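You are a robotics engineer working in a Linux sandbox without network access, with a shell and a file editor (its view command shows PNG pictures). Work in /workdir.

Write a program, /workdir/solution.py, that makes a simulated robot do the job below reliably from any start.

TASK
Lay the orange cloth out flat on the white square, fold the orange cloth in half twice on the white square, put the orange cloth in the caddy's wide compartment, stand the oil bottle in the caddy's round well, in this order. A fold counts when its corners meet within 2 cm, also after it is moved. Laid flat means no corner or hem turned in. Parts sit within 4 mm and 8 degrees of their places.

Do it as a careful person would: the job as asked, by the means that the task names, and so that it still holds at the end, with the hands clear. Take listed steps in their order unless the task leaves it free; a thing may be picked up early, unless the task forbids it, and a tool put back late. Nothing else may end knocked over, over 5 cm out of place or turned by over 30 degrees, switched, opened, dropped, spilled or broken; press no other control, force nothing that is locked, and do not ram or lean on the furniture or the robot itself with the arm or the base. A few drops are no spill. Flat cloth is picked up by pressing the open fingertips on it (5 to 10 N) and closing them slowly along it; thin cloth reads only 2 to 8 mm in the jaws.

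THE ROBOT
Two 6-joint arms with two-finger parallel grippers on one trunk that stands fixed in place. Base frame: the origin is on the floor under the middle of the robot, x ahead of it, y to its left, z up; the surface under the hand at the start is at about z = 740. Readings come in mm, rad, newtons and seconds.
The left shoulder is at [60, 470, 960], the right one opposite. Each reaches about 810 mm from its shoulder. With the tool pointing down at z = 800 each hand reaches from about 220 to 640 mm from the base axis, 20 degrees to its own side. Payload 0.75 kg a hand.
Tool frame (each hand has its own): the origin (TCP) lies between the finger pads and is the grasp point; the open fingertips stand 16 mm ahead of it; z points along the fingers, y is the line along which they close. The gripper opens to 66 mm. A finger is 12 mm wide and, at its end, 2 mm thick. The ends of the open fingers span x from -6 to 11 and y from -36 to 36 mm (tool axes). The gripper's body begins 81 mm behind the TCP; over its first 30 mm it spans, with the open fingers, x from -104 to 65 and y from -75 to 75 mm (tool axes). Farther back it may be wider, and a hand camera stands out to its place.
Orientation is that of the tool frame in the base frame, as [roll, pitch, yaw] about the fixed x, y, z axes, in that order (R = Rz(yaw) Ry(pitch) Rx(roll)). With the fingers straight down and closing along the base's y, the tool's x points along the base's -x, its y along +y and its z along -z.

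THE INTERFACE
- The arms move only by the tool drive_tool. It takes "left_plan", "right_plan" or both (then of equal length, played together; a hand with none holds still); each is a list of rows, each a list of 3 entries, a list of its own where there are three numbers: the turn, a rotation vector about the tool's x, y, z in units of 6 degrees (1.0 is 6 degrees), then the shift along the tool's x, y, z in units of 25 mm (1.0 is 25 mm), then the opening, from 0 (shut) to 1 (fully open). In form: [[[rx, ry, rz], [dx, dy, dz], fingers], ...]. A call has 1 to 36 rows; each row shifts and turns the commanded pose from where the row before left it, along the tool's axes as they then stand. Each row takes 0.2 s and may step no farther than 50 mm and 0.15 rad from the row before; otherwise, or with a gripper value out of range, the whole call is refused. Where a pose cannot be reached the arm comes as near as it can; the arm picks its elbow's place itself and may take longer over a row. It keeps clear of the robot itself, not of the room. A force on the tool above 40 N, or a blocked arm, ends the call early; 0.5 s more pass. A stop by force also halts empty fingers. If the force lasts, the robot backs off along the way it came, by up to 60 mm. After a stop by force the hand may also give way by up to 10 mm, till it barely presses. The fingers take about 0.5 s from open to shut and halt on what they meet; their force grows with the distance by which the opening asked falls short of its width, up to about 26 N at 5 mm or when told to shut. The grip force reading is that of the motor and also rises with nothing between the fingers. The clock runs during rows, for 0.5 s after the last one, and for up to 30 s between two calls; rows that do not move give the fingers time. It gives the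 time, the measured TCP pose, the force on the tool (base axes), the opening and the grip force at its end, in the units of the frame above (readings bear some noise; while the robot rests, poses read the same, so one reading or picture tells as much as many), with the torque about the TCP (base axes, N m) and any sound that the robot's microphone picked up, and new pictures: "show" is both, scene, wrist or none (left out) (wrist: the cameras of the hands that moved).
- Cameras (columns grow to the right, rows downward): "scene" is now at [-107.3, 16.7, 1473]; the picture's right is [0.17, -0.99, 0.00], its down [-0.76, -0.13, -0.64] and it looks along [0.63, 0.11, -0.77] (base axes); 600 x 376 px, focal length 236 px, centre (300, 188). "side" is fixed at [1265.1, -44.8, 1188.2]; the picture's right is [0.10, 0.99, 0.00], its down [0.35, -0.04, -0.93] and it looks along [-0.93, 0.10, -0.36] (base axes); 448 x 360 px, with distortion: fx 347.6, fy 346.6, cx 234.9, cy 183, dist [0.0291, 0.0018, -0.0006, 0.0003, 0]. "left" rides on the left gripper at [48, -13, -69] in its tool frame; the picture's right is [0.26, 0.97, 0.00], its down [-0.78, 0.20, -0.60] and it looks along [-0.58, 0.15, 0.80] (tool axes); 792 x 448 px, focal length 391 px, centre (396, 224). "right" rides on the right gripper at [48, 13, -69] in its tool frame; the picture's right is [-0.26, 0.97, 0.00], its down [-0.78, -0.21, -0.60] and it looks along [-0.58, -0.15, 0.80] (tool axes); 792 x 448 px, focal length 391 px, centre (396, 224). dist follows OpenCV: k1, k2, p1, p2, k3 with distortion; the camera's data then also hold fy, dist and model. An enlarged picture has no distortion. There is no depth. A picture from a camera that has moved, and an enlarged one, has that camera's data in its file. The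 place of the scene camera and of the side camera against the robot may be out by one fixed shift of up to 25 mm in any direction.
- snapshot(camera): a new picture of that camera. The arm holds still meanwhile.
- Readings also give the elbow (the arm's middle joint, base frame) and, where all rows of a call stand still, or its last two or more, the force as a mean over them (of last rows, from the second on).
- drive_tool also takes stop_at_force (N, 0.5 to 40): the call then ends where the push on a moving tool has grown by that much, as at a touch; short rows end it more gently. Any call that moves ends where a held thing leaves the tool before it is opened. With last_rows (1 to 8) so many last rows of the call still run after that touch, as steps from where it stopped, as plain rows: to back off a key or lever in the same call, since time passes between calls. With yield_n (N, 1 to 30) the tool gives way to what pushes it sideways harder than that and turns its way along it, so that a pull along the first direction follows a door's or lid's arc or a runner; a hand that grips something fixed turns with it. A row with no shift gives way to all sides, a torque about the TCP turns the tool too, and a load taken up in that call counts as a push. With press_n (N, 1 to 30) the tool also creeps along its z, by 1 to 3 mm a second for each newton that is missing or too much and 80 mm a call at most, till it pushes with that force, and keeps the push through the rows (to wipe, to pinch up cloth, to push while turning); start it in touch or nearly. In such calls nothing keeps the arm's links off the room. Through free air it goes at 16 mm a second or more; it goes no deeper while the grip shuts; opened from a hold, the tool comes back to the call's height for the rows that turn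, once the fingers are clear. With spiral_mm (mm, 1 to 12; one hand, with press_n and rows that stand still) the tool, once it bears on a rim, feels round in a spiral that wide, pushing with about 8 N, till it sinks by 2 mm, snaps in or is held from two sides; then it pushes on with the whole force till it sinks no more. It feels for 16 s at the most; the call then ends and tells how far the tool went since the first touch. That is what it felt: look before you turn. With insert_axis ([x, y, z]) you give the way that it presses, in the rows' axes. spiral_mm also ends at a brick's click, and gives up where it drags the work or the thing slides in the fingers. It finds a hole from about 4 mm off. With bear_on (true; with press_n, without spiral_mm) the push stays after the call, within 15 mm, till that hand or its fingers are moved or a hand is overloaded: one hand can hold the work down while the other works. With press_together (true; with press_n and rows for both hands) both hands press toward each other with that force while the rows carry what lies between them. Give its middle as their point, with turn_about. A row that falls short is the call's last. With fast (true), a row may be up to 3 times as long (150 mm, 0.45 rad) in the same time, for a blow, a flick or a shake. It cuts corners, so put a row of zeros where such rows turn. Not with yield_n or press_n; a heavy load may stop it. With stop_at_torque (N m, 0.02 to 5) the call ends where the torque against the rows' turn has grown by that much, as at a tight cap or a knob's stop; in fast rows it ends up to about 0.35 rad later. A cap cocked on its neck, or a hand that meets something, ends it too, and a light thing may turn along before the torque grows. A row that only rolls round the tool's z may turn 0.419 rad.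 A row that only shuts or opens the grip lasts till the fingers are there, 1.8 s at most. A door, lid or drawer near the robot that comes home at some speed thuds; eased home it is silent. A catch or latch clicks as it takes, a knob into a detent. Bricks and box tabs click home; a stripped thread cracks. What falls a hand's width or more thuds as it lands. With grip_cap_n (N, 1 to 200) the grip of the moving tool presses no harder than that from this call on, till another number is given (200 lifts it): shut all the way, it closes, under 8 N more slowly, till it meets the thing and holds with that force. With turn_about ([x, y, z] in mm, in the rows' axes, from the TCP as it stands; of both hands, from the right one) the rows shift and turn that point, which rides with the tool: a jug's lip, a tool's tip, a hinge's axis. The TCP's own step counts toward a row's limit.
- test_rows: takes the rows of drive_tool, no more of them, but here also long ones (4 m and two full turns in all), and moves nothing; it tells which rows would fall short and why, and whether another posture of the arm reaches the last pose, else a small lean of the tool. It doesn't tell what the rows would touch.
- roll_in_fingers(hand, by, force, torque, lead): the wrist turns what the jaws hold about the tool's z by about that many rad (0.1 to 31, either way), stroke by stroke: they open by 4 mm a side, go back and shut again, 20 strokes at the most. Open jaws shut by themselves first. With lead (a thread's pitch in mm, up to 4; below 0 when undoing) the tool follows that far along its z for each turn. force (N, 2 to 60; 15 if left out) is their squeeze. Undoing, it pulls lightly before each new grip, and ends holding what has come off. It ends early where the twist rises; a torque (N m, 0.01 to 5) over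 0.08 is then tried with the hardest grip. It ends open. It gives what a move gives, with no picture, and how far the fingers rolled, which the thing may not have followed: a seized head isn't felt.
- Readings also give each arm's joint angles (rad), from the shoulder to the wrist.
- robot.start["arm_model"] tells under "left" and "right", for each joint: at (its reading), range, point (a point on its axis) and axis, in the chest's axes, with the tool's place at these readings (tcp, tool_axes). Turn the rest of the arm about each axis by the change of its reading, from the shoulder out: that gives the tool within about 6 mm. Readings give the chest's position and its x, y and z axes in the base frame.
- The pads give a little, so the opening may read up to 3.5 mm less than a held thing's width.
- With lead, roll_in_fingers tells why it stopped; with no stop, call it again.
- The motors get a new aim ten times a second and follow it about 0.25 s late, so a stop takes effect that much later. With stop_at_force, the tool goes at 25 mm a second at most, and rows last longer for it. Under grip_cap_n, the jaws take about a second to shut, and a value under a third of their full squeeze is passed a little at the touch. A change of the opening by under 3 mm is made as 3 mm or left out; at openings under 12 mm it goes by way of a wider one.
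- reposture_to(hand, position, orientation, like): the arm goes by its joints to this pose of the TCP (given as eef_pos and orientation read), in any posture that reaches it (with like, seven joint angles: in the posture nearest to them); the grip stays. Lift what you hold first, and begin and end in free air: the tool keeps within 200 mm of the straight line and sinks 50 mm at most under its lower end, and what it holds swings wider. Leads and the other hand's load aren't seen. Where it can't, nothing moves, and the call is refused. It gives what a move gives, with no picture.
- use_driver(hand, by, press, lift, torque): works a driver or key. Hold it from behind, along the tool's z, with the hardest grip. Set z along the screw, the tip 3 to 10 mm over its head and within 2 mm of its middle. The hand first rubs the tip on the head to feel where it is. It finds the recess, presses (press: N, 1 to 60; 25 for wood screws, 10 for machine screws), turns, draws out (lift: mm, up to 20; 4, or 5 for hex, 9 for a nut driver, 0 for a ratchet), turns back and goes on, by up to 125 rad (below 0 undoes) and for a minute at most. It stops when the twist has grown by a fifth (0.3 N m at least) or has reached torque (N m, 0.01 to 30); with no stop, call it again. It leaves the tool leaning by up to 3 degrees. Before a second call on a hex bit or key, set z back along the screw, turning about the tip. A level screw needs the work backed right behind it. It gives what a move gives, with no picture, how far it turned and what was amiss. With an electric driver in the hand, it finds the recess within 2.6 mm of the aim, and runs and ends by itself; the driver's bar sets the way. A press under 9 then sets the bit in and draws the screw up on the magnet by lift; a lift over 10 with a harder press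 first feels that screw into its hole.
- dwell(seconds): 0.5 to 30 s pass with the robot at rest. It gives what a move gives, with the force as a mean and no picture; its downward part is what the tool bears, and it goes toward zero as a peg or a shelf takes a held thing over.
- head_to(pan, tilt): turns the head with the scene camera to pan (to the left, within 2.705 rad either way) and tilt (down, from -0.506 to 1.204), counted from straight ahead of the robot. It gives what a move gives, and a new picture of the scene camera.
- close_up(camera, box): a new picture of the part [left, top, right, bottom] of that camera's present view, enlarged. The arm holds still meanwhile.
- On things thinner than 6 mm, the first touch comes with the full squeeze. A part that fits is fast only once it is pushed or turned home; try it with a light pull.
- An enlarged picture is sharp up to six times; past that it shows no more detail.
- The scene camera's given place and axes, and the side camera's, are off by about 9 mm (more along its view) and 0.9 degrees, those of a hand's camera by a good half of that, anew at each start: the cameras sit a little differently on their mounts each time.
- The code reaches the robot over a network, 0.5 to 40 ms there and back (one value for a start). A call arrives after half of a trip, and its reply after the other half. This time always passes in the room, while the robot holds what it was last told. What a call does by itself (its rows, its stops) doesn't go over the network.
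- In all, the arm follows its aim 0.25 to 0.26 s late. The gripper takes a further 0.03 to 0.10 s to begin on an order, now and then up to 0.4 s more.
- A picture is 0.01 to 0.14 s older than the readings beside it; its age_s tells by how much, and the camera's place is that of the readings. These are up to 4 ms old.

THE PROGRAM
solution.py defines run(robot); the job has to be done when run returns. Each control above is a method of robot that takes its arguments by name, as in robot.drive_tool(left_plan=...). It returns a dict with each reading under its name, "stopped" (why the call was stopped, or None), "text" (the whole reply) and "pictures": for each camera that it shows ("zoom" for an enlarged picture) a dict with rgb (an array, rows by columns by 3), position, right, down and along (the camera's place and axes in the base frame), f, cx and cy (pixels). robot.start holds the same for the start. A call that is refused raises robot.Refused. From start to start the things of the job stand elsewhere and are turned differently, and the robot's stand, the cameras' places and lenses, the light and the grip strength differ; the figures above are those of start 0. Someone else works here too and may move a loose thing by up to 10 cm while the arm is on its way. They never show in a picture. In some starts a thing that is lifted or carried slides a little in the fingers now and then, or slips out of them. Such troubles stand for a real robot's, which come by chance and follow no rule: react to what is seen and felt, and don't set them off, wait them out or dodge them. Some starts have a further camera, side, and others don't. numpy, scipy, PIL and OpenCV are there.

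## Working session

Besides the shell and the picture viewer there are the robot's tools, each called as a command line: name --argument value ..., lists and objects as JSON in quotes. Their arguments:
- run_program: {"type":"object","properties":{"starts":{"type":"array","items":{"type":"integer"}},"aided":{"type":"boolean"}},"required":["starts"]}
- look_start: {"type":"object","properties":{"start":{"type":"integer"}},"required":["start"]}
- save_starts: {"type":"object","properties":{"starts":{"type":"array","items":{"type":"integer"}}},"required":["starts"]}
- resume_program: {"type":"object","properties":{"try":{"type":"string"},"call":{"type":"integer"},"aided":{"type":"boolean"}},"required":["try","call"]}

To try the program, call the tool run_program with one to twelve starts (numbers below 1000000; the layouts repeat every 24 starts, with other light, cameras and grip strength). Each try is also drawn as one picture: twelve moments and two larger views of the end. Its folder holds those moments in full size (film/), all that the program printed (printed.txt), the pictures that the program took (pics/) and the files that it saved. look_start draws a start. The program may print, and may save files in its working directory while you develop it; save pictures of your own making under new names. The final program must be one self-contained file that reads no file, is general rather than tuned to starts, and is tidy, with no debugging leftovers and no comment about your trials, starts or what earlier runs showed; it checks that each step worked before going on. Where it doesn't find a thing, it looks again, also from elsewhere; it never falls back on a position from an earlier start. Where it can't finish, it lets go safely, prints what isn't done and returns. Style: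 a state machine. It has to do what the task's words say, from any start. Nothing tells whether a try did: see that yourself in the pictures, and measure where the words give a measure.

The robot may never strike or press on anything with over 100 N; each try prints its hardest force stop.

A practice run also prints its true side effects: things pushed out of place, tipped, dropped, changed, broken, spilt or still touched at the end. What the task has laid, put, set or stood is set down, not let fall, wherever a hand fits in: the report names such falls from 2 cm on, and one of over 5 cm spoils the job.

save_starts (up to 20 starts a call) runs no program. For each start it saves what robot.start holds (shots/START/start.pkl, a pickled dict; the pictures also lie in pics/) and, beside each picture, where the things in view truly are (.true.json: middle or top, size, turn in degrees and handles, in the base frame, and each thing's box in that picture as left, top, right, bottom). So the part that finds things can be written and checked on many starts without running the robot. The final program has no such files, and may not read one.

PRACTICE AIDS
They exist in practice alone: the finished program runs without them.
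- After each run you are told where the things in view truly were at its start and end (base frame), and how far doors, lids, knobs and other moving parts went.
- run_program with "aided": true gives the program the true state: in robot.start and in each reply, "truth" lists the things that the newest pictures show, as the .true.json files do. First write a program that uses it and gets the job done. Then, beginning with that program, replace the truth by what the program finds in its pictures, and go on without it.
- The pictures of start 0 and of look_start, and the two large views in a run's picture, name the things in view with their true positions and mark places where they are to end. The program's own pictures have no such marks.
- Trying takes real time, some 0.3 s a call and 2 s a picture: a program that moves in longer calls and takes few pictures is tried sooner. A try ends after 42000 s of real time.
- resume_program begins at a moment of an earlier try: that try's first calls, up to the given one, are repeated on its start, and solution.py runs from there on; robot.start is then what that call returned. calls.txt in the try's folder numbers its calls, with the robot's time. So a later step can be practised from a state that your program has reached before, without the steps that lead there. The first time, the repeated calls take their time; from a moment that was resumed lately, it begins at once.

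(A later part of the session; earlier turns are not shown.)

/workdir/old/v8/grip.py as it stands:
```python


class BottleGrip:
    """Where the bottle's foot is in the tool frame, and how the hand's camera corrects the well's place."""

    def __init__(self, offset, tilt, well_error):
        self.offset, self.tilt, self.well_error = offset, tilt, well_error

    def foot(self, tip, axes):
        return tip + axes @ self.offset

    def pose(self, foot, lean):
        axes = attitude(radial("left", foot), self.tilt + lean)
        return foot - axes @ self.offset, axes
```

```bash
cd /workdir && ls src && wc -l src/*.py && cat final.sh build.sh
```

```text
base.py
cloth.py
e1.py
e2.py
e3.py
e4.py
exp_common.py
grip.py
handling.py
job_bottle.py
job_flat.py
job_fold.py
job_look.py
main.py
r10.py
r11.py
r12.py
r13.py
r14.py
r15.py
r16.py
r17.py
r18.py
r19.py
r20.py
r21.py
r22.py
r23.py
r24.py
r25.py
r26.py
r27.py
r28.py
r29.py
r3.py
r30.py
r31.py
r32.py
r33.py
r34.py
r35.py
r36.py
r37.py
r38.py
r39.py
r4.py
r40.py
r41.py
r5.py
r6.py
r7.py
r8.py
r9.py
things.py
vision.py
x1.py
x2.py
x3.py
x4.py
x5.py
   332 src/base.py
   179 src/cloth.py
    19 src/e1.py
    36 src/e2.py
    80 src/e3.py
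   102 src/e4.py
    25 src/exp_common.py
    53 src/grip.py
   326 src/handling.py
   120 src/job_bottle.py
   260 src/job_flat.py
   102 src/job_fold.py
   165 src/job_look.py
     4 src/main.py
    51 src/r10.py
    33 src/r11.py
    22 src/r12.py
    19 src/r13.py
    33 src/r14.py
    11 src/r15.py
     7 src/r16.py
     2 src/r17.py
    21 src/r18.py
     2 src/r19.py
     2 src/r20.py
     7 src/r21.py
     6 src/r22.py
    14 src/r23.py
    13 src/r24.py
    20 src/r25.py
    41 src/r26.py
    14 src/r27.py
    21 src/r28.py
     5 src/r29.py
    63 src/r3.py
    15 src/r30.py
     8 src/r31.py
     6 src/r32.py
     6 src/r33.py
    10 src/r34.py
    26 src/r35.py
    25 src/r36.py
    10 src/r37.py
     8 src/r38.py
     5 src/r39.py
    85 src/r4.py
    15 src/r40.py
    24 src/r41.py
    47 src/r5.py
    31 src/r6.py
    72 src/r7.py
    24 src/r8.py
    18 src/r9.py
    99 src/things.py
   231 src/vision.py
   141 src/x1.py
    11 src/x2.py
    49 src/x3.py
    57 src/x4.py
    55 src/x5.py
  3288 total
#!/bin/sh
cd /workdir; cat src/base.py src/vision.py src/cloth.py src/things.py src/handling.py src/grip.py src/job_look.py src/job_flat.py src/job_fold.py src/job_bottle.py src/main.py > solution.py; python3 -m py_compile solution.py
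#!/bin/sh
cd /workdir; cat src/base.py src/vision.py src/cloth.py src/things.py src/handling.py src/grip.py src/job_look.py src/job_flat.py src/job_fold.py src/job_bottle.py src/exp_common.py src/e4.py "$@" > solution.py; python3 -m py_compile solution.py
```

```bash
cd /workdir && for d in runs/058_start*; do echo $d; grep -h TWIST $d/log.txt | tr '\n' ';' | cut -c1-700; echo; done
```

```text
runs/058_start24
TWIST 0.00 width 286 low right [  11.  -21. -291.] low left [  11.    8. -291.] w 2.2 roll -1.20;TWIST -1.20 width 281 low right [  -8.  -17. -292.] low left [  -1.    7. -291.] w 2.2 roll -2.40;TWIST 1.05 width 282 low right [ -23.  -41. -269.] low left [  -0.  -12. -291.] w 2.0 roll -0.15;TWIST 2.10 width 272 low right [ -60.  -37. -254.] low left [   5.  -17. -291.] w 2.0 roll 0.90;TWIST 3.14 width 290 low right [  27.  -73. -240.] low left [   2.  -30. -290.] w 2.0 roll 1.94;TWIST 3.90 width 285 low right [  58.  -70. -218.] low left [  -0.  -47. -287.] w 2.0 roll 2.70;TWIST 3.14 width 280 low right [ -26.  -60. -238.] low left [   4.  -29. -290.] w 2.0 roll 1.94;

runs/058_start26
TWIST 0.00 width 269 low right [  22.   -8. -236.] low left [  30.   20. -282.] w 2.6 roll -0.84;TWIST -1.20 width 281 low right [  16.  -25. -249.] low left [  25.   15. -283.] w 2.6 roll -2.04;TWIST 1.05 width 264 low right [  44.  -15. -216.] low left [  17.    0. -282.] w 2.6 roll 0.21;TWIST 2.10 width 260 low right [  43.  -16. -213.] low left [  18.   -0. -283.] w 2.6 roll 1.26;TWIST 3.14 width 252 low right [  54.  -17. -195.] low left [  16.  -15. -281.] w 2.6 roll 2.30;TWIST 3.90 width 230 low right [  37.   -5. -180.] low left [  14.  -31. -280.] w 2.6 roll 3.06;TWIST 3.14 width 253 low right [  46.   -9. -188.] low left [  17.   -2. -282.] w 2.6 roll 2.30;

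runs/058_start28
TWIST 0.00 width 289 low right [  19.  -24. -275.] low left [  35.    9. -286.] w 2.2 roll -1.02;TWIST -1.20 width 289 low right [  -1.  -14. -288.] low left [  20.   19. -287.] w 2.2 roll -2.22;TWIST 1.05 width 290 low right [  19.  -45. -263.] low left [  22.   -6. -290.] w 2.2 roll 0.03;TWIST 2.10 width 290 low right [  17.  -59. -247.] low left [  24.  -12. -291.] w 2.4 roll 1.08;TWIST 3.14 width 285 low right [  50.  -66. -228.] low left [  28.  -27. -288.] w 2.2 roll 2.12;TWIST 3.90 width 280 low right [  56.  -55. -207.] low left [  15.  -37. -287.] w 2.2 roll 2.88;TWIST 3.14 width 275 low right [  68.  -51. -220.] low left [  19.  -31. -288.] w 2.2 roll 2.12;

runs/058_start30

runs/058_start34
TWIST 0.00 width 253 low right [  62.   26. -272.] low left [  12.   26. -281.] w 2.0 roll -0.78;TWIST -1.20 width 252 low right [  47.   37. -274.] low left [  -7.   36. -279.] w 2.0 roll -1.98;TWIST 1.05 width 249 low right [  61.   28. -263.] low left [  -3.   20. -280.] w 2.0 roll 0.27;TWIST 2.10 width 238 low right [  71.   45. -256.] low left [  -7.   24. -280.] w 2.0 roll 1.32;TWIST 3.14 width 187 low right [  24.   81. -250.] low left [  -9.   22. -280.] w 2.0 roll 2.36;TWIST 3.90 width 179 low right [  19.   88. -241.] low left [ -14.   19. -279.] w 2.0 roll 2.98;TWIST 3.14 width 183 low right [   8.   89. -250.] low left [ -11.   29. -279.] w 2.0 roll 2.36;

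runs/058_start36
TWIST 0.00 width 286 low right [ -20.  -33. -251.] low left [  17.    2. -302.] w 2.2 roll -0.93;TWIST -1.20 width 290 low right [  -9.  -47. -259.] low left [  24.   -7. -301.] w 2.2 roll -2.13;TWIST 1.05 width 287 low right [  -8.  -54. -238.] low left [  26.  -23. -300.] w 2.1 roll 0.12;TWIST 2.10 width 284 low right [ -20.  -46. -234.] low left [  21.  -19. -301.] w 2.2 roll 1.17;TWIST 3.14 width 285 low right [  -5.  -51. -223.] low left [  26.  -22. -301.] w 2.2 roll 2.21;TWIST 3.90 width 283 low right [  -8.  -44. -220.] low left [  24.  -17. -302.] w 2.2 roll 2.97;TWIST 3.14 width 285 low right [ -10.  -41. -235.] low left [  20.   -7. -302.] w 2.2 roll 2.21;

runs/058_start37
TWIST 0.00 width 281 low right [  40.   -1. -284.] low left [   9.   12. -288.] w 1.9 roll -1.14;TWIST -1.20 width 279 low right [  16.    8. -295.] low left [  11.   22. -288.] w 1.9 roll -2.34;TWIST 1.05 width 287 low right [  26.  -25. -275.] low left [  11.    6. -288.] w 1.9 roll -0.09;TWIST 2.10 width 287 low right [   7.  -33. -264.] low left [  13.    3. -288.] w 1.9 roll 0.96;TWIST 3.14 width 287 low right [  16.  -44. -249.] low left [  14.  -11. -287.] w 1.9 roll 2.00;TWIST 3.90 width 286 low right [  25.  -46. -241.] low left [   9.  -19. -287.] w 1.9 roll 2.76;TWIST 3.14 width 287 low right [  25.  -40. -247.] low left [  14.   -8. -287.] w 1.9 roll 2.00;TWIST kept;

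runs/058_start40
TWIST 0.00 width 272 low right [  61.    6. -261.] low left [  43.   25. -288.] w 1.9 roll -1.04;TWIST -1.20 width 282 low right [  35.   -5. -276.] low left [  18.   22. -290.] w 1.9 roll -2.24;TWIST 1.05 width 281 low right [  26.  -17. -264.] low left [  21.   11. -291.] w 2.2 roll 0.01;TWIST 2.10 width 280 low right [  27.  -18. -262.] low left [  18.   10. -291.] w 1.9 roll 1.06;TWIST 3.14 width 279 low right [  36.  -24. -251.] low left [  16.    2. -290.] w 1.9 roll 2.10;TWIST 3.90 width 276 low right [  32.  -23. -242.] low left [  17.   -1. -291.] w 1.9 roll 2.86;TWIST 3.14 width 274 low right [  42.  -10. -252.] low left [  16.   10. -291.] w 1.9 roll 2.10;TWIST kept;

runs/058_start42
TWIST 0.00 width 301 low right [  -2.   22. -248.] low left [  11.   42. -258.] w 1.7 roll -1.17;TWIST -1.20 width 302 low right [   2.   11. -237.] low left [  10.   30. -258.] w 1.7 roll -2.37;TWIST 1.05 width 301 low right [ -14.   11. -243.] low left [   9.   30. -258.] w 1.4 roll -0.12;TWIST 2.10 width 303 low right [   6.   -5. -234.] low left [   9.   23. -257.] w 0.7 roll 0.93;TWIST 3.14 width 299 low right [   7.  -15. -212.] low left [   9.    8. -257.] w 0.3 roll 1.97;TWIST 3.90 width 297 low right [   1.  -14. -202.] low left [  12.    3. -256.] w 0.3 roll 2.73;TWIST 3.14 width 295 low right [   7.  -13. -208.] low left [   6.    4. -257.] w 0.7 roll 1.97;

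runs/058_start43
TWIST 0.00 width 169 low right [  11.  121. -278.] low left [  42.   33. -287.] w 2.0 roll -1.05;TWIST -1.20 width 171 low right [  16.  113. -273.] low left [  23.   30. -289.] w 2.0 roll -2.25;TWIST 1.05 width 178 low right [  51.  108. -281.] low left [  27.   34. -288.] w 2.0 roll -0.00;TWIST 2.10 width 168 low right [  20.  112. -273.] low left [  26.   29. -288.] w 2.0 roll 1.05;TWIST 3.14 width 170 low right [  26.  104. -266.] low left [  26.   22. -289.] w 1.7 roll 2.09;TWIST 3.90 width 169 low right [  23.  106. -266.] low left [  28.   26. -288.] w 1.7 roll 2.85;TWIST 3.14 width 169 low right [  17.  118. -263.] low left [  28.   37. -288.] w 1.7 roll 2.09;TWIST kept;

runs/058_start44
TWIST 0.00 width 248 low right [ -42.   41. -241.] low left [  30.   32. -276.] w 1.9 roll -0.93;TWIST -1.20 width 259 low right [ -45.   22. -246.] low left [  20.   25. -277.] w 1.9 roll -2.13;TWIST 1.05 width 283 low right [ -19.    3. -265.] low left [  25.   39. -276.] w 1.5 roll 0.12;TWIST 2.10 width 280 low right [  -9.   -7. -252.] low left [  23.   33. -277.] w 1.5 roll 1.17;TWIST 3.14 width 275 low right [ -16.  -17. -229.] low left [  25.   15. -277.] w 1.5 roll 2.21;TWIST 3.90 width 263 low right [ -20.   -5. -217.] low left [  24.   13. -276.] w 1.5 roll 2.97;TWIST 3.14 width 271 low right [ -16.  -15. -220.] low left [  24.   12. -276.] w 1.5 roll 2.21;TWIST kept;

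runs/058_start45
TWIST 0.00 width 282 low right [ -20.    1. -256.] low left [  17.   35. -283.] w 1.6 roll -1.04;TWIST -1.20 width 280 low right [ -12.   -2. -248.] low left [  21.   30. -283.] w 1.6 roll -2.24;TWIST 1.05 width 283 low right [ -17.   -9. -258.] low left [  26.   35. -282.] w 1.6 roll 0.01;TWIST 2.10 width 282 low right [  -4.  -15. -254.] low left [  29.   37. -282.] w 1.6 roll 1.06;TWIST 3.14 width 280 low right [ -11.  -19. -244.] low left [  24.   31. -284.] w 1.6 roll 2.10;TWIST 3.90 width 278 low right [  -5.  -20. -233.] low left [  28.   28. -283.] w 1.6 roll 2.86;TWIST 3.14 width 277 low right [ -11.  -18. -242.] low left [  11.   31. -283.] w 1.6 roll 2.10;
```

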